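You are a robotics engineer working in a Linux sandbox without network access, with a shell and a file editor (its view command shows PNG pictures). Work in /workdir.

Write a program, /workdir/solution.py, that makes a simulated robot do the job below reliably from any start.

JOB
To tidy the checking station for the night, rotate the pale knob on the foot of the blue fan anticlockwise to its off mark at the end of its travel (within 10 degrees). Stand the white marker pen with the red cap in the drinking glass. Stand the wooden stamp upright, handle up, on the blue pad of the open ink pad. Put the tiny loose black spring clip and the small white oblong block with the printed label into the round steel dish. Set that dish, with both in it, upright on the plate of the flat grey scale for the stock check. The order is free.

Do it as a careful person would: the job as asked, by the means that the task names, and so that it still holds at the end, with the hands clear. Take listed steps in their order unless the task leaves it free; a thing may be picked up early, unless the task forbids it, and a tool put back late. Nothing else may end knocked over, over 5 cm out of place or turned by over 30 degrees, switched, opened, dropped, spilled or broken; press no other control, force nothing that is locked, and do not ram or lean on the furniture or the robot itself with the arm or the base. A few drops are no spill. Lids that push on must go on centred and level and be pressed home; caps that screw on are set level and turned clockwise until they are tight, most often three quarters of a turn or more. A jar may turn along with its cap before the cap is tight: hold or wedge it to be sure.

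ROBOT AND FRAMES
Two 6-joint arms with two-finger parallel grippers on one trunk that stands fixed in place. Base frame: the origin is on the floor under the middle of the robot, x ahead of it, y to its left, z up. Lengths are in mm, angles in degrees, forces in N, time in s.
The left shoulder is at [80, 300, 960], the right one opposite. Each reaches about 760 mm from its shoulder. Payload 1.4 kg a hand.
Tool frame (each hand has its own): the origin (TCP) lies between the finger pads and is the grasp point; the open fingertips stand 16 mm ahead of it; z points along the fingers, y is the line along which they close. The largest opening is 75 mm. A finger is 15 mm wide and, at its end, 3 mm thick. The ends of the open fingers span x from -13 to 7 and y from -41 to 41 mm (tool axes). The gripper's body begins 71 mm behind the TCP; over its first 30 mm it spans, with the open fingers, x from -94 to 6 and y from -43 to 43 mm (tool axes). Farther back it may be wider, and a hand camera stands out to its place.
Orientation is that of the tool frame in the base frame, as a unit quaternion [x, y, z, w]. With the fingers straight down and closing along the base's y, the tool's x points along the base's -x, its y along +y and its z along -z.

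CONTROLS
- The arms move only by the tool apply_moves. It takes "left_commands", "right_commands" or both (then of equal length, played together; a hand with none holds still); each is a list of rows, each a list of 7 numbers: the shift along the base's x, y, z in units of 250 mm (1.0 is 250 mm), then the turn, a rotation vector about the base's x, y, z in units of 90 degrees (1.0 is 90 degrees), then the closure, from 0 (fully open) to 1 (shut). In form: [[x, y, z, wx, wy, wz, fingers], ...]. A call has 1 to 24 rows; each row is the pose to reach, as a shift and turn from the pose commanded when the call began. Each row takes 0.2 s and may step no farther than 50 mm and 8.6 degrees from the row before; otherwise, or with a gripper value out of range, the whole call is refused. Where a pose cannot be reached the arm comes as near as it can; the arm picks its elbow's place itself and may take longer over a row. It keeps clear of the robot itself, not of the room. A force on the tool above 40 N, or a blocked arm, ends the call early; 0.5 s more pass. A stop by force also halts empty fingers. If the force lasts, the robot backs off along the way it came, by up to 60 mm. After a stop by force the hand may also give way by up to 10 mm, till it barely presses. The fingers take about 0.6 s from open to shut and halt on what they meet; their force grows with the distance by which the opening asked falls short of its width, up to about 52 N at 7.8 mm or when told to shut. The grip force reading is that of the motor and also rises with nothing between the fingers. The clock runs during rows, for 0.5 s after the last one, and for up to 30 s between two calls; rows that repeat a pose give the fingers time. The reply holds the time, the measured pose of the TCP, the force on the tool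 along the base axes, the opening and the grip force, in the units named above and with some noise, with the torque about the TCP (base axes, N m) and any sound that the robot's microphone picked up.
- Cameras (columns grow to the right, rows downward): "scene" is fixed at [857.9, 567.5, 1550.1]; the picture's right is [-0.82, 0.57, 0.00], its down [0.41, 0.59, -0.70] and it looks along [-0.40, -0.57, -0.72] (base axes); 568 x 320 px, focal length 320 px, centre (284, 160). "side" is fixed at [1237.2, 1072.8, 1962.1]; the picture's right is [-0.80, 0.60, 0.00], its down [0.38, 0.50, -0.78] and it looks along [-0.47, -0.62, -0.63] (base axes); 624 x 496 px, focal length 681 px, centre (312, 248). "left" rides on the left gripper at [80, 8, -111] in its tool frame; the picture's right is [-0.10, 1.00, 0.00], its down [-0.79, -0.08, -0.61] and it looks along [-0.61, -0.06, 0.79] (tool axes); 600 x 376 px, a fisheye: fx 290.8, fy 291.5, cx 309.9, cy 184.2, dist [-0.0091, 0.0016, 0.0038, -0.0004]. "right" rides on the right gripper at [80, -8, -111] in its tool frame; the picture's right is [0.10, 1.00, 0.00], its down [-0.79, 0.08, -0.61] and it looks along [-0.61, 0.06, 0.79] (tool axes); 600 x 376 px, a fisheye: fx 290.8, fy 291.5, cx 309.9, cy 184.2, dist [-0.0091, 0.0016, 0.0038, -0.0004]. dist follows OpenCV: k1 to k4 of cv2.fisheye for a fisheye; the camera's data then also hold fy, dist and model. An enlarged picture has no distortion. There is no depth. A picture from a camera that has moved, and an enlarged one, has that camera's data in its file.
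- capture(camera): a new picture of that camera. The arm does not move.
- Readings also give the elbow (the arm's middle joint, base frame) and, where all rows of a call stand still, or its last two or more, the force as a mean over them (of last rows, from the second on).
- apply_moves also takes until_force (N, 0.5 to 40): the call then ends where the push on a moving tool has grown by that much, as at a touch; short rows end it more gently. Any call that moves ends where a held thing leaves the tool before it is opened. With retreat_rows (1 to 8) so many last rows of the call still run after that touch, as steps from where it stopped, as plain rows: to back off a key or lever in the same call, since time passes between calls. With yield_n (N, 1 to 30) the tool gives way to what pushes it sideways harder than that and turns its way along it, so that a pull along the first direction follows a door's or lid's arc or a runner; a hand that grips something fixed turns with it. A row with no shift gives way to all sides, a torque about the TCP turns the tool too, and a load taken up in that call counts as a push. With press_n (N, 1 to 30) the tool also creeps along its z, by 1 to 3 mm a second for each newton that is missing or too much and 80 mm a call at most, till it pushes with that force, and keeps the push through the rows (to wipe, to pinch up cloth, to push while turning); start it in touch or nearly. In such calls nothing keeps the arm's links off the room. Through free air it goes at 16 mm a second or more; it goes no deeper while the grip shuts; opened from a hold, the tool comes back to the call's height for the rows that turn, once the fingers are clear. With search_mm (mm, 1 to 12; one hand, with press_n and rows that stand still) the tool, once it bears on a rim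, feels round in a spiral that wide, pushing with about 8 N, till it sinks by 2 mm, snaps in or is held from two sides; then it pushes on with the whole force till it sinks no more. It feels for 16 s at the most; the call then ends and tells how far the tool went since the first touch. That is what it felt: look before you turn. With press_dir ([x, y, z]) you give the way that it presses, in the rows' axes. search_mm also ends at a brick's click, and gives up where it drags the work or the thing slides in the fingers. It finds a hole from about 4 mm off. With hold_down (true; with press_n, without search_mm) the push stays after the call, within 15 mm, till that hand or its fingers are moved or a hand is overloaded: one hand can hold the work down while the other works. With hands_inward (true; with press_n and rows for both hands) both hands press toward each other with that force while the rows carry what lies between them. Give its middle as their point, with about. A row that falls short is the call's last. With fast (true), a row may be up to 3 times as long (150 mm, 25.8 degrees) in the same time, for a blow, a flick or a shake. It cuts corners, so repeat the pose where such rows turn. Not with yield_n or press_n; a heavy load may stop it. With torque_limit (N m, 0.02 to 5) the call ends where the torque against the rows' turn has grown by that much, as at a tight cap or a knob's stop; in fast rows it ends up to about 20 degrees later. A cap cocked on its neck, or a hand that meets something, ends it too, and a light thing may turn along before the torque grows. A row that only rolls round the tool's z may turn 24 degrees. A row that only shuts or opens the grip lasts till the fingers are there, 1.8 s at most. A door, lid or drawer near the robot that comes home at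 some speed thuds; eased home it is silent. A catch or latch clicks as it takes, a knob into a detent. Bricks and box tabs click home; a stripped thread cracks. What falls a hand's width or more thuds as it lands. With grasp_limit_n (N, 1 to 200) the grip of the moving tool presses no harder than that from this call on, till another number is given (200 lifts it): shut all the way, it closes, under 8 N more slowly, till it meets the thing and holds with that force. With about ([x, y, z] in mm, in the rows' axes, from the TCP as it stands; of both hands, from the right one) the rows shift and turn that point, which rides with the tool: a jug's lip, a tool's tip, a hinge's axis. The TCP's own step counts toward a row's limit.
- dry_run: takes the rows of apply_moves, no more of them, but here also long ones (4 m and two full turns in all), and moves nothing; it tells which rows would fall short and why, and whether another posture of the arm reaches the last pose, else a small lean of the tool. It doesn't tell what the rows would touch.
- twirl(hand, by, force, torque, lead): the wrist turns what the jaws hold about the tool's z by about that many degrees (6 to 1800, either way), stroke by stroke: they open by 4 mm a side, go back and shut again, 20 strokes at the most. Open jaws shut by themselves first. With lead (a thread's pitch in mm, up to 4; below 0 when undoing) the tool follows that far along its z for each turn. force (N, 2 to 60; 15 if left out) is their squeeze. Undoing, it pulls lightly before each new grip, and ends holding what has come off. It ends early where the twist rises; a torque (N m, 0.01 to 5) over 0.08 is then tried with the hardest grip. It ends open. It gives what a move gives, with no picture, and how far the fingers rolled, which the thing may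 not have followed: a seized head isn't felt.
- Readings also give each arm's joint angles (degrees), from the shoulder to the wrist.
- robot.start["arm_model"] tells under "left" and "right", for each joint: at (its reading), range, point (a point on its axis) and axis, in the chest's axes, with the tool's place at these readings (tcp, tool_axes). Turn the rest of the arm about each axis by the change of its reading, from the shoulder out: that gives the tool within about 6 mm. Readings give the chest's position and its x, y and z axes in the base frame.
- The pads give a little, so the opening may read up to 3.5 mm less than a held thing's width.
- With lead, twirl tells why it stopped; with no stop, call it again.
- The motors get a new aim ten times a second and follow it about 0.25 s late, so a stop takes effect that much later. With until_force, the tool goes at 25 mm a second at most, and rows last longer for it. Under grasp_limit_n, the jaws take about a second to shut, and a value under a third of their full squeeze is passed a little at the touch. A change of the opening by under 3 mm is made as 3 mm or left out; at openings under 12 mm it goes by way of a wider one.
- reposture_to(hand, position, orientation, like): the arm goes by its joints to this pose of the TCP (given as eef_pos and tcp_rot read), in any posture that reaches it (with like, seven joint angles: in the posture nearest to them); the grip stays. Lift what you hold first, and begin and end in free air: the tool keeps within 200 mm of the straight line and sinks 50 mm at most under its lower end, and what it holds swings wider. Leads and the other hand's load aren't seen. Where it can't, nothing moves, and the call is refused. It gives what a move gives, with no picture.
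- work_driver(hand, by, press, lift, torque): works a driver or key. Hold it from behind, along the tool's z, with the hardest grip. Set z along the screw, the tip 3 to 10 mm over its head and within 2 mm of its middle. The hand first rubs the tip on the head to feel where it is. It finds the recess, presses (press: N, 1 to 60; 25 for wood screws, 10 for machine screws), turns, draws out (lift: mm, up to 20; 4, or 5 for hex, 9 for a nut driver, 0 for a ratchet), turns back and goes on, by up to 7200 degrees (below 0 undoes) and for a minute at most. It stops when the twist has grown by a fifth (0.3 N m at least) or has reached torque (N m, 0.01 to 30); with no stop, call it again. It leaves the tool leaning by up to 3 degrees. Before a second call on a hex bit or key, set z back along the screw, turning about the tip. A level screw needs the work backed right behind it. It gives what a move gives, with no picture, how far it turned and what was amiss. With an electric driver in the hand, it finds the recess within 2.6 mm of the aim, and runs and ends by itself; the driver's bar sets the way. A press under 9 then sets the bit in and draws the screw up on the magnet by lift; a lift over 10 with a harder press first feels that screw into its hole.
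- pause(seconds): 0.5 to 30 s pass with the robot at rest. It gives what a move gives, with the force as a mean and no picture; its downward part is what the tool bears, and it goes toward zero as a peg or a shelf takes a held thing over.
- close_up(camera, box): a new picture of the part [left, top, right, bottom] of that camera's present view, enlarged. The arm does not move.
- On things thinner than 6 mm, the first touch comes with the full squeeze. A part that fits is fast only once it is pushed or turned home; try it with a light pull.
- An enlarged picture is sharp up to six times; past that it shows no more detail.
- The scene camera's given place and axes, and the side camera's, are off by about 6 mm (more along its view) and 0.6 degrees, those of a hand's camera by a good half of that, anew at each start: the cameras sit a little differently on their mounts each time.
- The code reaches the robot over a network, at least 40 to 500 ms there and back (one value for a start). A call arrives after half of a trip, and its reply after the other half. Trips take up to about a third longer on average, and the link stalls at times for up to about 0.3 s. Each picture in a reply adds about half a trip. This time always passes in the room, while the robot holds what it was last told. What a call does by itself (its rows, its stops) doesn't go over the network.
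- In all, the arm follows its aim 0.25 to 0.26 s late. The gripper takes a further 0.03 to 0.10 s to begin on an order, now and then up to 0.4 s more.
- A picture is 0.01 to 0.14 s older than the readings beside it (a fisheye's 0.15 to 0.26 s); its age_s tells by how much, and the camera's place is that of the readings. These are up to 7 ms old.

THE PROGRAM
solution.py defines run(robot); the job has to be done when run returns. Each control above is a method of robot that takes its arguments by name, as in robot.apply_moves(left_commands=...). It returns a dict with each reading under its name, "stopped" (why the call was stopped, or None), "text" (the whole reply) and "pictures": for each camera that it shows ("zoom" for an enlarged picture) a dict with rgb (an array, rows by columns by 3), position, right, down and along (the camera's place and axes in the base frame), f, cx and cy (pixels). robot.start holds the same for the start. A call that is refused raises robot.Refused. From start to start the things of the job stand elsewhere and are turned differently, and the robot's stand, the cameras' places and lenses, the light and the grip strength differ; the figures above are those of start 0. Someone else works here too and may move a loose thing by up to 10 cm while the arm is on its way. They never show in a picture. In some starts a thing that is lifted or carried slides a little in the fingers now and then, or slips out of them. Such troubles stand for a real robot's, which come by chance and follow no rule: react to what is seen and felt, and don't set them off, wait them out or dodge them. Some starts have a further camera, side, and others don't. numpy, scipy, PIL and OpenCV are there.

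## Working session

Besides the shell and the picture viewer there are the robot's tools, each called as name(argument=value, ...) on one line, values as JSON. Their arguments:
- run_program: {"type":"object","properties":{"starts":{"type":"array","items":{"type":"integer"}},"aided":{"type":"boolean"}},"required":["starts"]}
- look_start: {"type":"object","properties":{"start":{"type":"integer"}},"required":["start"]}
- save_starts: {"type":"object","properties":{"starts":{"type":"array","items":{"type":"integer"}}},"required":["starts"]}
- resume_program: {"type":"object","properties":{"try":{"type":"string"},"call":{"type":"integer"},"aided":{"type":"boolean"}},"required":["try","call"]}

Start 0 reads:
time_s: 0.0
left_eef_pos: [392.9, 299.0, 889.5]
left_tcp_rot: [0.006, 1.0, 0.004, -0.009]
left_contact_force: [-0.2, 0.5, 0.4]
left_ft_torque: [-0.02, -0.01, -0.02]
left_width: 74.9
left_grasp_force: 0.1
left_joint angles: [0.4, 26.6, 0.0, 92.6, 61.8, 90.4, -0.3]
left_elbow: [198.1, 298.9, 1195.9]
right_eef_pos: [396.4, -300.2, 884.3]
right_tcp_rot: [-0.003, 1.0, -0.003, -0.001]
right_contact_force: [0.4, 0.4, 0.2]
right_ft_torque: [0.02, -0.02, 0.0]
right_width: 74.9
right_grasp_force: 0.1
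right_joint angles: [0.2, 26.8, 0.0, 93.4, 60.0, 90.4, -0.2]
right_elbow: [199.2, -299.0, 1196.1]
chest position: [-0.1, 0.1, 960.0]
chest axes: [[1.0, 0.0, 0.0], [0.0, 1.0, 0.0], [0.0, 0.0, 1.0]]
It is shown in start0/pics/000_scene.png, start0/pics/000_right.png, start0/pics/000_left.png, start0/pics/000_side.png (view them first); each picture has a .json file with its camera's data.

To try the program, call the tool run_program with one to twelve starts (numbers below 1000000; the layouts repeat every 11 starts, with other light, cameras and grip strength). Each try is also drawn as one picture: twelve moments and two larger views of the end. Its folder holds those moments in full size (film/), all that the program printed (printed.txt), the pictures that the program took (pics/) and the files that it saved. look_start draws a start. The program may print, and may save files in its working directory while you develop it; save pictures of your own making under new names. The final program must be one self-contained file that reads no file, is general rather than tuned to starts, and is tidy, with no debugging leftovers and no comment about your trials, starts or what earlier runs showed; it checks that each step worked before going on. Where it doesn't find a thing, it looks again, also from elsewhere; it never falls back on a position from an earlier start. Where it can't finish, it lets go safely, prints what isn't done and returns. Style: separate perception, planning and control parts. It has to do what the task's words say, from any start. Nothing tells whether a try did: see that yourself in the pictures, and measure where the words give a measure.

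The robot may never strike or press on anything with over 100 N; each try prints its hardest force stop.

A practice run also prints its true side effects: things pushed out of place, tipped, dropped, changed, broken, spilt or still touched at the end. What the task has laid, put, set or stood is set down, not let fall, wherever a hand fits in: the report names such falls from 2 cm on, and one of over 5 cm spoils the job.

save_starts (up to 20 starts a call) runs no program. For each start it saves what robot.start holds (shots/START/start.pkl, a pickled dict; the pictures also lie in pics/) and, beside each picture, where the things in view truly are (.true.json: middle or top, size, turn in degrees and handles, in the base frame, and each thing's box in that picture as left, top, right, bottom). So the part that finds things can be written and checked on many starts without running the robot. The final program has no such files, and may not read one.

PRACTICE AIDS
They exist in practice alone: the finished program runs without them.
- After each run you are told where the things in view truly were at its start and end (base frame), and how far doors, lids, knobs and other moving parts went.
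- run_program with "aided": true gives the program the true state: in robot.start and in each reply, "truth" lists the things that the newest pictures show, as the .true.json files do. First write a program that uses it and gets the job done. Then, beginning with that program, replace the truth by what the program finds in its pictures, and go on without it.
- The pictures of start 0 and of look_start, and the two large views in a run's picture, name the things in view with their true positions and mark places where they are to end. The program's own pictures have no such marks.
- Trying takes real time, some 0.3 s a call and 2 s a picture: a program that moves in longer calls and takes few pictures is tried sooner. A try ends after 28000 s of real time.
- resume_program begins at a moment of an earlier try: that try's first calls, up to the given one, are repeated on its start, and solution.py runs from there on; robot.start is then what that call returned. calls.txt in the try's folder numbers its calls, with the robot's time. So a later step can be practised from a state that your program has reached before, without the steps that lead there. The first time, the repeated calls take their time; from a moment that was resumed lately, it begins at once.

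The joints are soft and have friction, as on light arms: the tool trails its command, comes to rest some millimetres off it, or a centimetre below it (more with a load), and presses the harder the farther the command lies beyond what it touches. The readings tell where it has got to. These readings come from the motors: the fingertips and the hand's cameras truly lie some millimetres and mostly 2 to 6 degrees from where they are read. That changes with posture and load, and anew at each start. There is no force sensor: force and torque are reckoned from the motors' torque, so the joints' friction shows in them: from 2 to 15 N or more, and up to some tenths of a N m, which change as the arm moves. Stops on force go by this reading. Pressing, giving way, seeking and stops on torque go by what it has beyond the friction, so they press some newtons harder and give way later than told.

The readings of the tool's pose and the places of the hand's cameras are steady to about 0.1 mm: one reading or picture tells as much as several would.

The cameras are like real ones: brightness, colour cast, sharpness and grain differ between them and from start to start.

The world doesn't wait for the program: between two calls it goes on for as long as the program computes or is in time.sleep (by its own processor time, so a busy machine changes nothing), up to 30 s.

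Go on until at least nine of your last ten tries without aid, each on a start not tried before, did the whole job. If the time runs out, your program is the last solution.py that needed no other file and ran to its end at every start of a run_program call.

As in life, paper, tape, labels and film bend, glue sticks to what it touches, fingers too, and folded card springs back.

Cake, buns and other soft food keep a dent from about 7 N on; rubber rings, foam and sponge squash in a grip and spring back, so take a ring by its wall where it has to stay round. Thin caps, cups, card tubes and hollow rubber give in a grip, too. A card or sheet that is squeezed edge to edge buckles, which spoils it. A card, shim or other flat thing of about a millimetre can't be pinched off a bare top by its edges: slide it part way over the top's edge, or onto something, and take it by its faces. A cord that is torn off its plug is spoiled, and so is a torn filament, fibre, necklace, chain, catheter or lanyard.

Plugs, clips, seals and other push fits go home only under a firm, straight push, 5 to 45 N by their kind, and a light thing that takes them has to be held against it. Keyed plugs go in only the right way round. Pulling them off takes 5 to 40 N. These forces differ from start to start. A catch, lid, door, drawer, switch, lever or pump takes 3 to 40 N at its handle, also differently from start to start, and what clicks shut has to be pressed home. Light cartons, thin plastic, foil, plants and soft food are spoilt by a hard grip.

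```bash
cd /workdir; ls -laR . | head -50; cat start0/pics/*.json | head -100; nproc; free -g; python3 -c "import cv2, numpy, scipy; print(cv2.__version__, numpy.__version__, scipy.__version__)"; pip list 2>/dev/null
```

```text
.:
total 16
drwxr-xr-x  4 agent agent 4096 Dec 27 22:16 .
drwxr-xr-x 22 root  root  4096 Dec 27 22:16 ..
drwxr-xr-x  2 agent agent 4096 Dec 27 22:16 pics
drwxr-xr-x  3 agent agent 4096 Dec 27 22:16 start0

./pics:
total 8
drwxr-xr-x 2 agent agent 4096 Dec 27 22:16 .
drwxr-xr-x 4 agent agent 4096 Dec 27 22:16 ..

./start0:
total 12
drwxr-xr-x 3 agent agent 4096 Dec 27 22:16 .
drwxr-xr-x 4 agent agent 4096 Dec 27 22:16 ..
drwxr-xr-x 2 agent agent 4096 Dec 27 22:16 pics

./start0/pics:
total 1420
drwxr-xr-x 2 agent agent   4096 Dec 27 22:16 .
drwxr-xr-x 3 agent agent   4096 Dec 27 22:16 ..
-rw-r--r-- 1 agent agent    271 Jan  1  1970 000_left.json
-rw-r--r-- 1 agent agent 323200 Jan  1  1970 000_left.png
-rw-r--r-- 1 agent agent    273 Jan  1  1970 000_right.json
-rw-r--r-- 1 agent agent 323574 Jan  1  1970 000_right.png
-rw-r--r-- 1 agent agent    195 Jan  1  1970 000_scene.json
-rw-r--r-- 1 agent agent 277066 Jan  1  1970 000_scene.png
-rw-r--r-- 1 agent agent    197 Jan  1  1970 000_side.json
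-rw-r--r-- 1 agent agent 503437 Jan  1  1970 000_side.png
{"position": [313.9, 307.5, 1001.7], "right": [0.1094, 0.994, 0.0037], "down": [0.796, -0.0899, 0.5987], "along": [0.5954, -0.0626, -0.801], "f": 290.8, "cx": 309.9, "cy": 184.2, "fy": 291.5, "dist": [-0.0091, 0.0016, 0.0038, -0.0004], "model": "fisheye", "age_s": 0.233}{"position": [316.5, -307.5, 994.8], "right": [-0.1056, 0.9944, -0.0084], "down": [0.7868, 0.0888, 0.6108], "along": [0.608, 0.0578, -0.7917], "f": 290.8, "cx": 309.9, "cy": 184.2, "fy": 291.5, "dist": [-0.0091, 0.0016, 0.0038, -0.0004], "model": "fisheye", "age_s": 0.236}{"position": [857.9, 567.5, 1550.1], "right": [-0.8186, 0.5744, 0.0], "down": [0.4113, 0.5862, -0.698], "along": [-0.4009, -0.5714, -0.7161], "f": 320.0, "cx": 284.0, "cy": 160.0, "age_s": 0.092}{"position": [1237.2, 1072.8, 1962.1], "right": [-0.7965, 0.6046, 0.0], "down": [0.3806, 0.5014, -0.777], "along": [-0.4698, -0.6189, -0.6295], "f": 681.4, "cx": 312.0, "cy": 248.0, "age_s": 0.094}2
               total        used        free      shared  buff/cache   available
Mem:               3           0           3           0           0           3
Swap:              0           0           0
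4.12.0 2.3.5 1.16.1
```

View /workdir/start0/pics/000_scene.png

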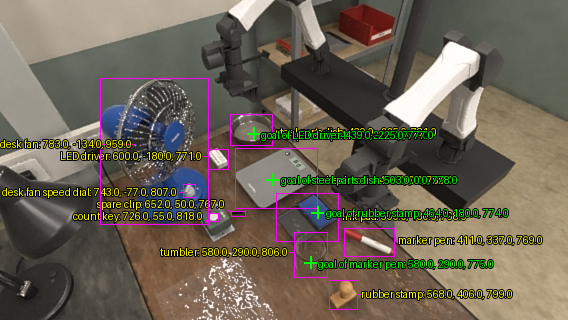

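View /workdir/start0/pics/000_right.png

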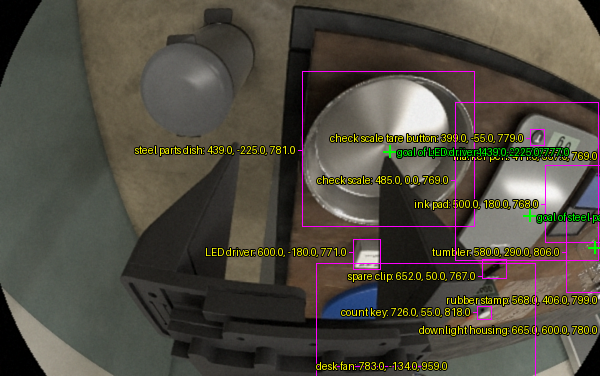

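View /workdir/start0/pics/000_left.png

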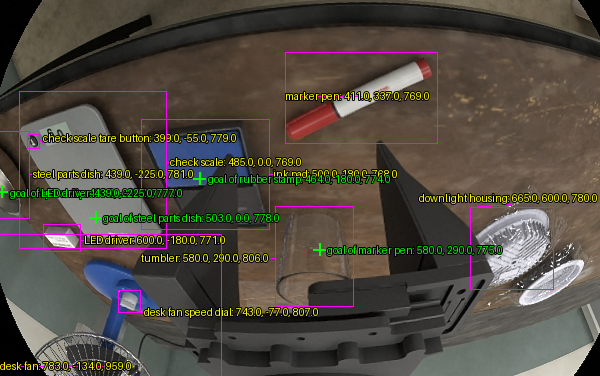

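View /workdir/start0/pics/000_side.png

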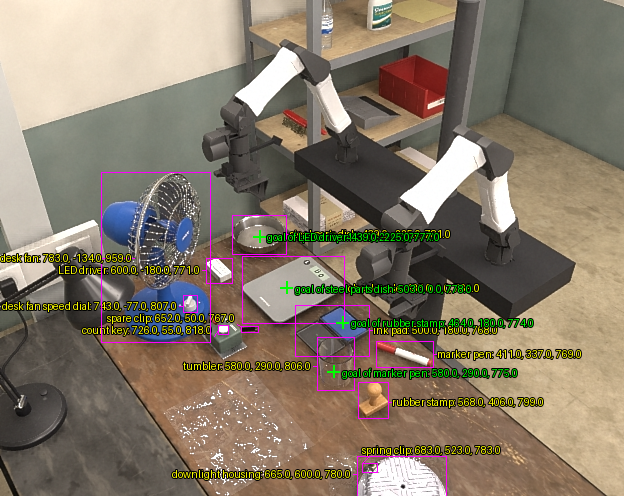

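save_starts(starts=[0,1,2,3,4,5,6,7,8,9,10,11,12,13,14,15,16,17,18,19])

```text
shots/0: start.pkl, pics/000_scene.true.json, pics/000_right.true.json, pics/000_left.true.json, pics/000_side.true.json
shots/1: start.pkl, pics/000_scene.true.json, pics/000_right.true.json, pics/000_left.true.json, pics/000_side.true.json
shots/2: start.pkl, pics/000_scene.true.json, pics/000_right.true.json, pics/000_left.true.json, pics/000_side.true.json
shots/3: start.pkl, pics/000_scene.true.json, pics/000_right.true.json, pics/000_left.true.json, pics/000_side.true.json
shots/4: start.pkl, pics/000_scene.true.json, pics/000_right.true.json, pics/000_left.true.json, pics/000_side.true.json
shots/5: start.pkl, pics/000_scene.true.json, pics/000_right.true.json, pics/000_left.true.json, pics/000_side.true.json
shots/6: start.pkl, pics/000_scene.true.json, pics/000_right.true.json, pics/000_left.true.json, pics/000_side.true.json
shots/7: start.pkl, pics/000_scene.true.json, pics/000_right.true.json, pics/000_left.true.json, pics/000_side.true.json
shots/8: start.pkl, pics/000_scene.true.json, pics/000_right.true.json, pics/000_left.true.json, pics/000_side.true.json
shots/9: start.pkl, pics/000_scene.true.json, pics/000_right.true.json, pics/000_left.true.json, pics/000_side.true.json
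shots/10: start.pkl, pics/000_scene.true.json, pics/000_right.true.json, pics/000_left.true.json, pics/000_side.true.json
shots/11: start.pkl, pics/000_scene.true.json, pics/000_right.true.json, pics/000_left.true.json, pics/000_side.true.json
shots/12: start.pkl, pics/000_scene.true.json, pics/000_right.true.json, pics/000_left.true.json, pics/000_side.true.json
shots/13: start.pkl, pics/000_scene.true.json, pics/000_right.true.json, pics/000_left.true.json, pics/000_side.true.json
shots/14: start.pkl, pics/000_scene.true.json, pics/000_right.true.json, pics/000_left.true.json, pics/000_side.true.json
shots/15: start.pkl, pics/000_scene.true.json, pics/000_right.true.json, pics/000_left.true.json, pics/000_side.true.json
shots/16: start.pkl, pics/000_scene.true.json, pics/000_right.true.json, pics/000_left.true.json, pics/000_side.true.json
shots/17: start.pkl, pics/000_scene.true.json, pics/000_right.true.json, pics/000_left.true.json, pics/000_side.true.json
shots/18: start.pkl, pics/000_scene.true.json, pics/000_right.true.json, pics/000_left.true.json, pics/000_side.true.json
shots/19: start.pkl, pics/000_scene.true.json, pics/000_right.true.json, pics/000_left.true.json, pics/000_side.true.json
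```

```bash
cd /workdir; mkdir -p tools v; cat > tools/tab.py <<'E'
import pickle, json, glob, sys, os
def truth(s):
    out={}
    for f in sorted(glob.glob(f'/workdir/shots/{s}/pics/*.true.json')):
        for t in json.load(open(f))['things']:
            n=t['name']+(' top' if 'top' in t else '')
            out.setdefault(n,t)
    return out
if __name__=='__main__':
  for s in sys.argv[1:]:
    d=pickle.load(open(f'/workdir/shots/{s}/start.pkl','rb'))
    print('==',s,list(d['pictures']), d['left_eef_pos'],d['right_eef_pos'],d['chest position'],d['pictures']['scene']['position'],d['pictures']['scene']['f'],d['pictures']['scene']['rgb'].shape)
    for n,t in sorted(truth(s).items()):
        print('  ',n,t.get('centre',t.get('top')),t.get('size',''),t.get('yaw',''),t.get('tilt',''),t.get('foot_top_z',''),t.get('now',''),t.get('shut_open',''), t.get('axis',''))
E
python3 tools/tab.py 0 1 2 3 4 5 6 7 8 9 10 11 12
```

```text
== 0 ['scene', 'right', 'left', 'side'] [392.9, 299.0, 889.5] [396.4, -300.2, 884.3] [-0.1, 0.1, 960.0] [ 857.9  567.5 1550.1] 320.0 (320, 568, 3)
   LED driver [600.0, -180.0, 771.0] [74.0, 36.0, 22.0] -90.0 0 [760.0, 782.0]   
   check scale [485.0, 0.0, 769.0] [170.0, 220.0, 18.0] -90.0 0 [760.0, 778.0]   
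   check scale pan top [503.0, 0.0, 778.0] [146.0, 140.0] -90.0     
   check scale tare button [399.0, -55.0, 779.0]     -0.0 [0.0, 2.0] [0.0, 0.0, -1.0]
   count key [726.0, 55.0, 818.0]     -0.0 [0.0, 7.0] [0.0, 0.0, -1.0]
   desk fan [783.0, -134.0, 959.0] [268.0, 220.0, 399.0] -145.0 0 [760.0, 1159.0]   
   desk fan speed dial [743.0, -77.0, 807.0]     80.0 [0.0, 120.0] [0.0, 0.0, -1.0]
   downlight housing [665.0, 600.0, 780.0] [172.0, 172.0, 40.0] -77.0 0 [760.0, 800.0]   
   ink pad [500.0, 180.0, 768.0] [110.0, 144.0, 16.0] -90.0 0 [760.0, 776.0]   
   ink pad top [464.0, 180.0, 774.0] [96.0, 58.0] -90.0     
   marker pen [411.0, 337.0, 769.0] [135.0, 20.0, 18.0] -64.0 0 [760.0, 778.0]   
   rubber stamp [568.0, 406.0, 799.0] [62.0, 32.0, 78.0] -4.0 0 [760.0, 838.0]   
   spare clip [652.0, 50.0, 767.0] [26.0, 14.0, 31.0] -90.0 90 [760.0, 774.0]   
   spring clip [683.0, 523.0, 783.0]     -0.0 [0.0, 145.0] [-0.97, -0.22, 0.0]
   steel parts dish [439.0, -225.0, 781.0] [150.0, 146.0, 42.0] -134.0 0 [760.0, 802.0]   
   tumbler [580.0, 290.0, 806.0] [80.0, 78.0, 92.0] -95.0 0 [760.0, 852.0]   
== 1 ['scene', 'right', 'left', 'side'] [398.0, 297.8, 885.3] [399.1, -299.6, 884.6] [0.0, -0.0, 960.0] [ 944.   462.4 1455.9] 349.6 (320, 568, 3)
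   LED driver [572.0, -198.0, 771.0] [74.0, 36.0, 22.0] 103.0 0 [760.0, 782.0]   
   check scale [485.0, -50.0, 769.0] [170.0, 220.0, 18.0] -90.0 0 [760.0, 778.0]   
   check scale pan top [503.0, -50.0, 778.0] [146.0, 140.0] -90.0     
   check scale tare button [399.0, -105.0, 779.0]     -0.0 [0.0, 2.0] [0.0, 0.0, -1.0]
   desk fan [783.0, -184.0, 959.0] [268.0, 220.0, 399.0] -145.0 0 [760.0, 1159.0]   
   desk fan speed dial [743.0, -127.0, 807.0]     80.0 [0.0, 120.0] [0.0, 0.0, -1.0]
   downlight housing [665.0, 550.0, 780.0] [172.0, 172.0, 40.0] -77.0 0 [760.0, 800.0]   
   housing's polybag [682.0, 538.0, 775.0]       
   ink pad [517.0, 114.0, 768.0] [110.0, 144.0, 16.0] -88.0 0 [760.0, 776.0]   
   ink pad top [481.0, 113.0, 774.0] [96.0, 58.0] -88.0     
   marker pen [410.0, 225.0, 769.0] [135.0, 20.0, 18.0] -171.0 0 [760.0, 778.0]   
   rubber stamp [528.0, 242.0, 799.0] [62.0, 32.0, 78.0] -83.0 0 [760.0, 838.0]   
   spare clip [652.0, 0.0, 767.0] [26.0, 14.0, 31.0] -90.0 90 [760.0, 774.0]   
   spring clip [683.0, 473.0, 783.0]     -0.0 [0.0, 145.0] [-0.97, -0.22, 0.0]
   steel parts dish [428.0, -282.0, 781.0] [150.0, 146.0, 42.0] 170.0 0 [760.0, 802.0]   
   tumbler [702.0, 205.0, 806.0] [80.0, 78.0, 92.0] -127.0 0 [760.0, 852.0]   
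== 2 ['scene', 'right', 'left', 'side'] [398.2, 299.8, 885.9] [398.0, -303.3, 884.8] [-0.0, -0.0, 960.1] [ 835.4  489.3 1530.4] 326.1 (320, 568, 3)
   LED driver [563.0, -317.0, 771.0] [74.0, 36.0, 22.0] 84.0 0 [760.0, 782.0]   
   check scale [485.0, -100.0, 769.0] [170.0, 220.0, 18.0] -90.0 0 [760.0, 778.0]   
   check scale pan top [503.0, -100.0, 778.0] [146.0, 140.0] -90.0     
   check scale tare button [399.0, -155.0, 779.0]     -0.0 [0.0, 2.0] [0.0, 0.0, -1.0]
   desk fan speed dial [743.0, -177.0, 807.0]     80.0 [0.0, 120.0] [0.0, 0.0, -1.0]
   downlight housing [665.0, 500.0, 780.0] [172.0, 172.0, 40.0] -77.0 0 [760.0, 800.0]   
   housing's polybag [682.0, 488.0, 775.0]       
   ink pad [508.0, 80.0, 768.0] [110.0, 144.0, 16.0] -118.0 0 [760.0, 776.0]   
   ink pad top [476.0, 97.0, 774.0] [96.0, 58.0] -118.0     
   marker pen [441.0, 243.0, 769.0] [135.0, 20.0, 18.0] 105.0 0 [760.0, 778.0]   
   rubber stamp [590.0, 257.0, 799.0] [62.0, 32.0, 78.0] -87.0 0 [760.0, 838.0]   
   spare clip [652.0, -50.0, 767.0] [26.0, 14.0, 31.0] -90.0 90 [760.0, 774.0]   
   spring clip [683.0, 423.0, 783.0]     -0.0 [0.0, 145.0] [-0.97, -0.22, 0.0]
   steel parts dish [430.0, -318.0, 781.0] [150.0, 146.0, 42.0] -11.0 0 [760.0, 802.0]   
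   tumbler [703.0, 211.0, 806.0] [80.0, 78.0, 92.0] -75.0 0 [760.0, 852.0]   
== 3 ['scene', 'right', 'left', 'side'] [397.3, 300.0, 884.8] [399.1, -303.2, 884.6] [-0.0, -0.1, 959.9] [ 722.8  449.5 1616.9] 304.9 (320, 568, 3)
   LED driver [550.0, -230.0, 771.0] [74.0, 36.0, 22.0] -90.0 0 [760.0, 782.0]   
   check scale [435.0, -50.0, 769.0] [170.0, 220.0, 18.0] -90.0 0 [760.0, 778.0]   
   check scale pan top [453.0, -50.0, 778.0] [146.0, 140.0] -90.0     
   check scale tare button [349.0, -105.0, 779.0]     -0.0 [0.0, 2.0] [0.0, 0.0, -1.0]
   desk fan [733.0, -184.0, 959.0] [268.0, 220.0, 399.0] -145.0 0 [760.0, 1159.0]   
   desk fan speed dial [693.0, -127.0, 807.0]     80.0 [0.0, 120.0] [0.0, 0.0, -1.0]
   downlight housing [615.0, 550.0, 780.0] [172.0, 172.0, 40.0] -77.0 0 [760.0, 800.0]   
   housing's polybag [632.0, 538.0, 775.0]       
   ink pad [459.0, 147.0, 768.0] [110.0, 144.0, 16.0] -72.0 0 [760.0, 776.0]   
   ink pad top [424.0, 136.0, 774.0] [96.0, 58.0] -72.0     
   marker pen [326.0, 126.0, 769.0] [135.0, 20.0, 18.0] -87.0 0 [760.0, 778.0]   
   rubber stamp [473.0, 303.0, 799.0] [62.0, 32.0, 78.0] -21.0 0 [760.0, 838.0]   
   spare clip [602.0, 0.0, 767.0] [26.0, 14.0, 31.0] -90.0 90 [760.0, 774.0]   
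   spring clip [633.0, 473.0, 783.0]     -0.0 [0.0, 145.0] [-0.97, -0.22, 0.0]
   steel parts dish [423.0, -282.0, 781.0] [150.0, 146.0, 42.0] -89.0 0 [760.0, 802.0]   
   tumbler [596.0, 286.0, 806.0] [80.0, 78.0, 92.0] -65.0 0 [760.0, 852.0]   
== 4 ['scene', 'right', 'left', 'side'] [396.0, 303.1, 887.7] [395.9, -302.5, 884.3] [0.0, -0.1, 960.1] [1015.4  472.4 1437.8] 358.6 (320, 568, 3)
   LED driver [600.0, -230.0, 771.0] [74.0, 36.0, 22.0] -90.0 0 [760.0, 782.0]   
   check scale [485.0, -50.0, 769.0] [170.0, 220.0, 18.0] -90.0 0 [760.0, 778.0]   
   check scale pan top [503.0, -50.0, 778.0] [146.0, 140.0] -90.0     
   check scale tare button [399.0, -105.0, 779.0]     -0.0 [0.0, 2.0] [0.0, 0.0, -1.0]
   desk fan [783.0, -184.0, 959.0] [268.0, 220.0, 399.0] -145.0 0 [760.0, 1159.0]   
   desk fan speed dial [743.0, -127.0, 807.0]     80.0 [0.0, 120.0] [0.0, 0.0, -1.0]
   downlight housing [665.0, 550.0, 780.0] [172.0, 172.0, 40.0] -77.0 0 [760.0, 800.0]   
   housing's polybag [682.0, 538.0, 775.0]       
   ink pad [533.0, 197.0, 768.0] [110.0, 144.0, 16.0] -20.0 0 [760.0, 776.0]   
   ink pad top [521.0, 163.0, 774.0] [96.0, 58.0] -20.0     
   marker pen [380.0, 170.0, 769.0] [135.0, 20.0, 18.0] -90.0 0 [760.0, 778.0]   
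   rubber stamp [622.0, 328.0, 799.0] [62.0, 32.0, 78.0] -152.0 0 [760.0, 838.0]   
   spare clip [652.0, 0.0, 767.0] [26.0, 14.0, 31.0] -90.0 90 [760.0, 774.0]   
   spring clip [683.0, 473.0, 783.0]     -0.0 [0.0, 145.0] [-0.97, -0.22, 0.0]
   steel parts dish [475.0, -278.0, 781.0] [150.0, 146.0, 42.0] -99.0 0 [760.0, 802.0]   
   tumbler [690.0, 154.0, 806.0] [80.0, 78.0, 92.0] -74.0 0 [760.0, 852.0]   
== 5 ['scene', 'right', 'left', 'side'] [398.6, 303.4, 884.7] [393.8, -299.8, 884.1] [0.1, 0.2, 959.9] [1021.   543.9 1399.3] 439.6 (320, 568, 3)
   LED driver [600.0, -230.0, 771.0] [74.0, 36.0, 22.0] -90.0 0 [760.0, 782.0]   
   check scale [485.0, -50.0, 769.0] [170.0, 220.0, 18.0] -90.0 0 [760.0, 778.0]   
   check scale pan top [503.0, -50.0, 778.0] [146.0, 140.0] -90.0     
   check scale tare button [399.0, -105.0, 779.0]     -0.0 [0.0, 2.0] [0.0, 0.0, -1.0]
   desk fan [783.0, -184.0, 959.0] [268.0, 220.0, 399.0] -145.0 0 [760.0, 1159.0]   
   desk fan speed dial [743.0, -127.0, 807.0]     80.0 [0.0, 120.0] [0.0, 0.0, -1.0]
   downlight housing [665.0, 550.0, 780.0] [172.0, 172.0, 40.0] -77.0 0 [760.0, 800.0]   
   housing's polybag [682.0, 538.0, 775.0]       
   ink pad [478.0, 125.0, 768.0] [110.0, 144.0, 16.0] -76.0 0 [760.0, 776.0]   
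   ink pad top [443.0, 116.0, 774.0] [96.0, 58.0] -76.0     
   marker pen [426.0, 263.0, 769.0] [135.0, 20.0, 18.0] -143.0 0 [760.0, 778.0]   
   rubber stamp [439.0, 363.0, 799.0] [62.0, 32.0, 78.0] -65.0 0 [760.0, 838.0]   
   spare clip [652.0, 0.0, 767.0] [26.0, 14.0, 31.0] -90.0 90 [760.0, 774.0]   
   spring clip [683.0, 473.0, 783.0]     -0.0 [0.0, 145.0] [-0.97, -0.22, 0.0]
   steel parts dish [470.0, -282.0, 781.0] [150.0, 146.0, 42.0] 75.0 0 [760.0, 802.0]   
   tumbler [672.0, 127.0, 806.0] [80.0, 78.0, 92.0] 114.0 0 [760.0, 852.0]   
== 6 ['scene', 'right', 'left', 'side'] [397.1, 299.3, 885.9] [398.7, -301.8, 885.0] [0.1, -0.1, 960.0] [1030.3  370.6 1400.9] 439.6 (320, 568, 3)
   LED driver [527.0, -369.0, 771.0] [74.0, 36.0, 22.0] -94.0 0 [760.0, 782.0]   
   check scale [435.0, -200.0, 769.0] [170.0, 220.0, 18.0] -90.0 0 [760.0, 778.0]   
   check scale pan top [453.0, -200.0, 778.0] [146.0, 140.0] -90.0     
   check scale tare button [349.0, -255.0, 779.0]     -0.0 [0.0, 2.0] [0.0, 0.0, -1.0]
   clear key [676.0, -179.0, 818.0]     -0.0 [0.0, 7.0] [0.0, 0.0, -1.0]
   desk fan speed dial [693.0, -277.0, 807.0]     80.0 [0.0, 120.0] [0.0, 0.0, -1.0]
   downlight housing [615.0, 400.0, 780.0] [172.0, 172.0, 40.0] -77.0 0 [760.0, 800.0]   
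   housing's polybag [632.0, 388.0, 775.0]       
   ink pad [467.0, 55.0, 768.0] [110.0, 144.0, 16.0] -89.0 0 [760.0, 776.0]   
   ink pad top [431.0, 54.0, 774.0] [96.0, 58.0] -89.0     
   marker pen [330.0, 20.0, 769.0] [135.0, 20.0, 18.0] -90.0 0 [760.0, 778.0]   
   rubber stamp [328.0, 184.0, 799.0] [62.0, 32.0, 78.0] -111.0 0 [760.0, 838.0]   
   spare clip [602.0, -150.0, 767.0] [26.0, 14.0, 31.0] -90.0 90 [760.0, 774.0]   
   spring clip [633.0, 323.0, 783.0]     -0.0 [0.0, 145.0] [-0.97, -0.22, 0.0]
   steel parts dish [376.0, -414.0, 781.0] [150.0, 146.0, 42.0] -113.0 0 [760.0, 802.0]   
   tumbler [620.0, 123.0, 806.0] [80.0, 78.0, 92.0] 99.0 0 [760.0, 852.0]   
== 7 ['scene', 'right', 'left', 'side'] [397.4, 299.3, 885.2] [397.5, -301.8, 884.5] [-0.1, 0.0, 959.9] [1132.2  438.3 1882.5] 439.6 (320, 568, 3)
   LED driver [550.0, -180.0, 771.0] [74.0, 36.0, 22.0] -90.0 0 [760.0, 782.0]   
   check scale [435.0, 0.0, 769.0] [170.0, 220.0, 18.0] -90.0 0 [760.0, 778.0]   
   check scale pan top [453.0, 0.0, 778.0] [146.0, 140.0] -90.0     
   check scale tare button [349.0, -55.0, 779.0]     -0.0 [0.0, 2.0] [0.0, 0.0, -1.0]
   count key [676.0, 55.0, 818.0]     -0.0 [0.0, 7.0] [0.0, 0.0, -1.0]
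   desk fan [733.0, -134.0, 959.0] [268.0, 220.0, 399.0] -145.0 0 [760.0, 1159.0]   
   desk fan speed dial [693.0, -77.0, 807.0]     80.0 [0.0, 120.0] [0.0, 0.0, -1.0]
   downlight housing [615.0, 600.0, 780.0] [172.0, 172.0, 40.0] -77.0 0 [760.0, 800.0]   
   ink pad [456.0, 217.0, 768.0] [110.0, 144.0, 16.0] 135.0 0 [760.0, 776.0]   
   ink pad top [482.0, 243.0, 774.0] [96.0, 58.0] 135.0     
   marker pen [331.0, 203.0, 769.0] [135.0, 20.0, 18.0] 90.0 0 [760.0, 778.0]   
   rubber stamp [430.0, 383.0, 799.0] [62.0, 32.0, 78.0] 63.0 0 [760.0, 838.0]   
   spare clip [602.0, 50.0, 767.0] [26.0, 14.0, 31.0] -90.0 90 [760.0, 774.0]   
   spring clip [633.0, 523.0, 783.0]     -0.0 [0.0, 145.0] [-0.97, -0.22, 0.0]
   steel parts dish [426.0, -201.0, 781.0] [150.0, 146.0, 42.0] -163.0 0 [760.0, 802.0]   
   tumbler [657.0, 307.0, 806.0] [80.0, 78.0, 92.0] 109.0 0 [760.0, 852.0]   
== 8 ['scene', 'right', 'left', 'side'] [398.2, 298.4, 885.9] [398.8, -302.6, 884.7] [0.1, 0.2, 960.0] [ 961.6  436.5 1420.5] 368.8 (320, 568, 3)
   LED driver [550.0, -230.0, 771.0] [74.0, 36.0, 22.0] -90.0 0 [760.0, 782.0]   
   check scale [435.0, -50.0, 769.0] [170.0, 220.0, 18.0] -90.0 0 [760.0, 778.0]   
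   check scale pan top [453.0, -50.0, 778.0] [146.0, 140.0] -90.0     
   check scale tare button [349.0, -105.0, 779.0]     -0.0 [0.0, 2.0] [0.0, 0.0, -1.0]
   desk fan [733.0, -184.0, 959.0] [268.0, 220.0, 399.0] -145.0 0 [760.0, 1159.0]   
   desk fan speed dial [693.0, -127.0, 807.0]     80.0 [0.0, 120.0] [0.0, 0.0, -1.0]
   downlight housing [615.0, 550.0, 780.0] [172.0, 172.0, 40.0] -77.0 0 [760.0, 800.0]   
   housing's polybag [632.0, 538.0, 775.0]       
   ink pad [517.0, 231.0, 768.0] [110.0, 144.0, 16.0] -172.0 0 [760.0, 776.0]   
   ink pad top [512.0, 267.0, 774.0] [96.0, 58.0] -172.0     
   marker pen [344.0, 185.0, 769.0] [135.0, 20.0, 18.0] -89.0 0 [760.0, 778.0]   
   rubber stamp [404.0, 238.0, 799.0] [62.0, 32.0, 78.0] -71.0 0 [760.0, 838.0]   
   spare clip [602.0, 0.0, 767.0] [26.0, 14.0, 31.0] -90.0 90 [760.0, 774.0]   
   spring clip [633.0, 473.0, 783.0]     -0.0 [0.0, 145.0] [-0.97, -0.22, 0.0]
   steel parts dish [416.0, -281.0, 781.0] [150.0, 146.0, 42.0] -178.0 0 [760.0, 802.0]   
   tumbler [649.0, 173.0, 806.0] [80.0, 78.0, 92.0] 131.0 0 [760.0, 852.0]   
== 9 ['scene', 'right', 'left', 'side'] [398.5, 299.8, 884.7] [397.0, -299.7, 884.4] [-0.1, -0.0, 960.0] [1033.1  354.  1487.1] 344.4 (320, 568, 3)
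   LED driver [600.0, -230.0, 771.0] [74.0, 36.0, 22.0] -90.0 0 [760.0, 782.0]   
   check scale [485.0, -50.0, 769.0] [170.0, 220.0, 18.0] -90.0 0 [760.0, 778.0]   
   check scale pan top [503.0, -50.0, 778.0] [146.0, 140.0] -90.0     
   check scale tare button [399.0, -105.0, 779.0]     -0.0 [0.0, 2.0] [0.0, 0.0, -1.0]
   desk fan [783.0, -184.0, 959.0] [268.0, 220.0, 399.0] -145.0 0 [760.0, 1159.0]   
   desk fan speed dial [743.0, -127.0, 807.0]     80.0 [0.0, 120.0] [0.0, 0.0, -1.0]
   downlight housing [665.0, 550.0, 780.0] [172.0, 172.0, 40.0] -77.0 0 [760.0, 800.0]   
   housing's polybag [682.0, 538.0, 775.0]       
   ink pad [500.0, 130.0, 768.0] [110.0, 144.0, 16.0] -90.0 0 [760.0, 776.0]   
   ink pad top [464.0, 130.0, 774.0] [96.0, 58.0] -90.0     
   marker pen [403.0, 222.0, 769.0] [135.0, 20.0, 18.0] 176.0 0 [760.0, 778.0]   
   rubber stamp [528.0, 265.0, 799.0] [62.0, 32.0, 78.0] 54.0 0 [760.0, 838.0]   
   spare clip [652.0, 0.0, 767.0] [26.0, 14.0, 31.0] -90.0 90 [760.0, 774.0]   
   spring clip [683.0, 473.0, 783.0]     -0.0 [0.0, 145.0] [-0.97, -0.22, 0.0]
   steel parts dish [463.0, -280.0, 781.0] [150.0, 146.0, 42.0] -74.0 0 [760.0, 802.0]   
   tumbler [706.0, 227.0, 806.0] [80.0, 78.0, 92.0] -94.0 0 [760.0, 852.0]   
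== 10 ['scene', 'right', 'left', 'side'] [397.3, 297.1, 885.5] [399.1, -299.6, 884.4] [-0.1, 0.1, 960.1] [ 841.4  411.9 1599.9] 314.9 (320, 568, 3)
   LED driver [550.0, -180.0, 771.0] [74.0, 36.0, 22.0] -90.0 0 [760.0, 782.0]   
   check scale [435.0, 0.0, 769.0] [170.0, 220.0, 18.0] -90.0 0 [760.0, 778.0]   
   check scale pan top [453.0, 0.0, 778.0] [146.0, 140.0] -90.0     
   check scale tare button [349.0, -55.0, 779.0]     -0.0 [0.0, 2.0] [0.0, 0.0, -1.0]
   count key [676.0, 55.0, 818.0]     -0.0 [0.0, 7.0] [0.0, 0.0, -1.0]
   desk fan [733.0, -134.0, 959.0] [268.0, 220.0, 399.0] -145.0 0 [760.0, 1159.0]   
   desk fan speed dial [693.0, -77.0, 807.0]     80.0 [0.0, 120.0] [0.0, 0.0, -1.0]
   downlight housing [615.0, 600.0, 780.0] [172.0, 172.0, 40.0] -77.0 0 [760.0, 800.0]   
   ink pad [457.0, 165.0, 768.0] [110.0, 144.0, 16.0] 82.0 0 [760.0, 776.0]   
   ink pad top [493.0, 160.0, 774.0] [96.0, 58.0] 82.0     
   marker pen [329.0, 178.0, 769.0] [135.0, 20.0, 18.0] -106.0 0 [760.0, 778.0]   
   rubber stamp [553.0, 313.0, 799.0] [62.0, 32.0, 78.0] -29.0 0 [760.0, 838.0]   
   spare clip [602.0, 50.0, 767.0] [26.0, 14.0, 31.0] -90.0 90 [760.0, 774.0]   
   spring clip [633.0, 523.0, 783.0]     -0.0 [0.0, 145.0] [-0.97, -0.22, 0.0]
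   steel parts dish [381.0, -210.0, 781.0] [150.0, 146.0, 42.0] 50.0 0 [760.0, 802.0]   
   tumbler [647.0, 281.0, 806.0] [80.0, 78.0, 92.0] 79.0 0 [760.0, 852.0]   
== 11 ['scene', 'right', 'left', 'side'] [392.8, 299.8, 892.2] [397.0, -302.8, 884.0] [-0.0, -0.0, 959.9] [ 858.3  647.5 1960.5] 415.7 (320, 568, 3)
   LED driver [600.0, -180.0, 771.0] [74.0, 36.0, 22.0] -90.0 0 [760.0, 782.0]   
   check scale [485.0, 0.0, 769.0] [170.0, 220.0, 18.0] -90.0 0 [760.0, 778.0]   
   check scale pan top [503.0, 0.0, 778.0] [146.0, 140.0] -90.0     
   check scale tare button [399.0, -55.0, 779.0]     -0.0 [0.0, 2.0] [0.0, 0.0, -1.0]
   count key [726.0, 55.0, 818.0]     -0.0 [0.0, 7.0] [0.0, 0.0, -1.0]
   desk fan [783.0, -134.0, 959.0] [268.0, 220.0, 399.0] -145.0 0 [760.0, 1159.0]   
   desk fan speed dial [743.0, -77.0, 807.0]     80.0 [0.0, 120.0] [0.0, 0.0, -1.0]
   downlight housing [665.0, 600.0, 780.0] [172.0, 172.0, 40.0] -77.0 0 [760.0, 800.0]   
   ink pad [500.0, 180.0, 768.0] [110.0, 144.0, 16.0] -90.0 0 [760.0, 776.0]   
   ink pad top [464.0, 180.0, 774.0] [96.0, 58.0] -90.0     
   marker pen [411.0, 337.0, 769.0] [135.0, 20.0, 18.0] -64.0 0 [760.0, 778.0]   
   rubber stamp [568.0, 406.0, 799.0] [62.0, 32.0, 78.0] -4.0 0 [760.0, 838.0]   
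   spare clip [652.0, 50.0, 767.0] [26.0, 14.0, 31.0] -90.0 90 [760.0, 774.0]   
   spring clip [683.0, 523.0, 783.0]     -0.0 [0.0, 145.0] [-0.97, -0.22, 0.0]
   steel parts dish [439.0, -225.0, 781.0] [150.0, 146.0, 42.0] -134.0 0 [760.0, 802.0]   
   tumbler [580.0, 290.0, 806.0] [80.0, 78.0, 92.0] -95.0 0 [760.0, 852.0]   
== 12 ['scene', 'right', 'left', 'side'] [397.8, 300.0, 885.8] [399.2, -302.5, 884.9] [0.1, 0.1, 960.1] [ 999.5  212.3 1577.6] 323.2 (320, 568, 3)
   LED driver [572.0, -198.0, 771.0] [74.0, 36.0, 22.0] 103.0 0 [760.0, 782.0]   
   check scale [485.0, -50.0, 769.0] [170.0, 220.0, 18.0] -90.0 0 [760.0, 778.0]   
   check scale pan top [503.0, -50.0, 778.0] [146.0, 140.0] -90.0     
   check scale tare button [399.0, -105.0, 779.0]     -0.0 [0.0, 2.0] [0.0, 0.0, -1.0]
   desk fan [783.0, -184.0, 959.0] [268.0, 220.0, 399.0] -145.0 0 [760.0, 1159.0]   
   desk fan speed dial [743.0, -127.0, 807.0]     80.0 [0.0, 120.0] [0.0, 0.0, -1.0]
   downlight housing [665.0, 550.0, 780.0] [172.0, 172.0, 40.0] -77.0 0 [760.0, 800.0]   
   housing's polybag [682.0, 538.0, 775.0]       
   ink pad [517.0, 114.0, 768.0] [110.0, 144.0, 16.0] -88.0 0 [760.0, 776.0]   
   ink pad top [481.0, 113.0, 774.0] [96.0, 58.0] -88.0     
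   marker pen [410.0, 225.0, 769.0] [135.0, 20.0, 18.0] -171.0 0 [760.0, 778.0]   
   rubber stamp [528.0, 242.0, 799.0] [62.0, 32.0, 78.0] -83.0 0 [760.0, 838.0]   
   spare clip [652.0, 0.0, 767.0] [26.0, 14.0, 31.0] -90.0 90 [760.0, 774.0]   
   spring clip [683.0, 473.0, 783.0]     -0.0 [0.0, 145.0] [-0.97, -0.22, 0.0]
   steel parts dish [428.0, -282.0, 781.0] [150.0, 146.0, 42.0] 170.0 0 [760.0, 802.0]   
   tumbler [702.0, 205.0, 806.0] [80.0, 78.0, 92.0] -127.0 0 [760.0, 852.0]   
```

```bash
cd /workdir; cat > tools/mont.py <<'E'
import sys, cv2, numpy as np
def mont(files,out,cols=3,scale=1.0,labels=None):
    ims=[cv2.imread(f) if isinstance(f,str) else f for f in files]
    ims=[cv2.resize(i,None,fx=scale,fy=scale,interpolation=cv2.INTER_CUBIC if scale>1 else cv2.INTER_AREA) for i in ims]
    H=max(i.shape[0] for i in ims);W=max(i.shape[1] for i in ims)
    rows=(len(ims)+cols-1)//cols
    M=np.zeros((rows*H,cols*W,3),np.uint8)
    for k,i in enumerate(ims):
        r,c=divmod(k,cols); M[r*H:r*H+i.shape[0],c*W:c*W+i.shape[1]]=i
        l=labels[k] if labels else (files[k][-28:] if isinstance(files[k],str) else str(k))
        cv2.putText(M,l,(c*W+3,r*H+13),0,0.42,(0,255,255),1)
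    cv2.imwrite(out,M)
if __name__=='__main__':
    mont(sys.argv[4:],sys.argv[1],int(sys.argv[2]),float(sys.argv[3]))
E
python3 tools/mont.py v/scene.png 3 1 $(for s in 0 1 2 3 4 5 6 7 8 9 10 11; do echo shots/$s/pics/000_scene.png; done)
python3 tools/mont.py v/side.png 3 1 $(for s in 1 2 3 4 5 6; do echo shots/$s/pics/000_side.png; done)
python3 - <<'E'
import pickle
for s in range(20):
    d=pickle.load(open(f'/workdir/shots/{s}/start.pkl','rb'))
    print(s,[(c,p['position'].tolist(),p['f'],p['rgb'].shape[:2]) for c,p in d['pictures'].items() if c in('scene','side')], d['pictures']['left']['f'],d['pictures']['left']['cx'])
E
```

```text
0 [('scene', [857.9, 567.5, 1550.1], 320.0, (320, 568)), ('side', [1237.2, 1072.8, 1962.1], 681.4, (496, 624))] 290.8 309.9
1 [('scene', [944.0, 462.4, 1455.9], 349.6, (320, 568)), ('side', [1369.1, 906.0, 1886.0], 681.4, (496, 624))] 290.8 309.9
2 [('scene', [835.4, 489.3, 1530.4], 326.1, (320, 568)), ('side', [1428.3, 576.6, 2099.1], 681.4, (496, 624))] 290.8 309.9
3 [('scene', [722.8, 449.5, 1616.9], 304.9, (320, 568)), ('side', [1530.3, 765.4, 1826.7], 681.4, (496, 624))] 290.8 309.9
4 [('scene', [1015.4, 472.4, 1437.8], 358.6, (320, 568)), ('side', [1300.7, 727.8, 2140.8], 681.4, (496, 624))] 290.8 309.9
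5 [('scene', [1021.0, 543.9, 1399.3], 439.6, (320, 568)), ('side', [1538.4, 430.6, 2126.3], 681.4, (496, 624))] 290.8 309.9
6 [('scene', [1030.3, 370.6, 1400.9], 439.6, (320, 568)), ('side', [544.4, 915.5, 2248.8], 681.4, (496, 624))] 290.8 309.9
7 [('scene', [1132.2, 438.3, 1882.5], 439.6, (320, 568)), ('side', [661.4, 814.4, 1882.4], 681.4, (496, 624))] 290.8 309.9
8 [('scene', [961.6, 436.5, 1420.5], 368.8, (320, 568)), ('side', [1436.4, 854.7, 1823.2], 681.4, (496, 624))] 290.8 309.9
9 [('scene', [1033.1, 354.0, 1487.1], 344.4, (320, 568)), ('side', [1161.0, 1040.9, 1940.2], 681.4, (496, 624))] 290.8 309.9
10 [('scene', [841.4, 411.9, 1599.9], 314.9, (320, 568)), ('side', [1447.8, 975.2, 1738.7], 681.4, (496, 624))] 290.8 309.9
11 [('scene', [858.3, 647.5, 1960.5], 415.7, (320, 568)), ('side', [61.5, 638.5, 1960.4], 681.4, (496, 624))] 290.8 309.9
12 [('scene', [999.5, 212.3, 1577.6], 323.2, (320, 568)), ('side', [744.3, 717.8, 1855.9], 681.4, (496, 624))] 290.8 309.9
13 [('scene', [1065.1, 645.7, 1759.3], 439.6, (320, 568)), ('side', [973.5, 1480.7, 2332.7], 681.4, (496, 624))] 290.8 309.9
14 [('scene', [1325.4, 532.8, 1546.8], 439.6, (320, 568)), ('side', [1257.5, 1115.9, 1738.9], 681.4, (496, 624))] 290.8 309.9
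15 [('scene', [807.4, 410.2, 1643.9], 306.3, (320, 568)), ('side', [1292.2, 1029.2, 1892.3], 681.4, (496, 624))] 290.8 309.9
16 [('scene', [1111.8, 131.7, 1558.1], 408.0, (320, 568)), ('side', [1051.1, 861.5, 1641.0], 681.4, (496, 624))] 290.8 309.9
17 [('scene', [1015.8, 471.1, 1888.1], 439.6, (320, 568)), ('side', [-229.4, -726.0, 1832.7], 681.4, (496, 624))] 290.8 309.9
18 [('scene', [1073.2, 204.3, 1529.0], 377.9, (320, 568)), ('side', [549.8, 701.6, 1523.2], 507.6, (496, 624))] 290.8 309.9
19 [('scene', [856.9, 359.5, 1578.8], 338.2, (320, 568)), ('side', [158.0, 736.8, 1833.1], 681.4, (496, 624))] 290.8 309.9
```

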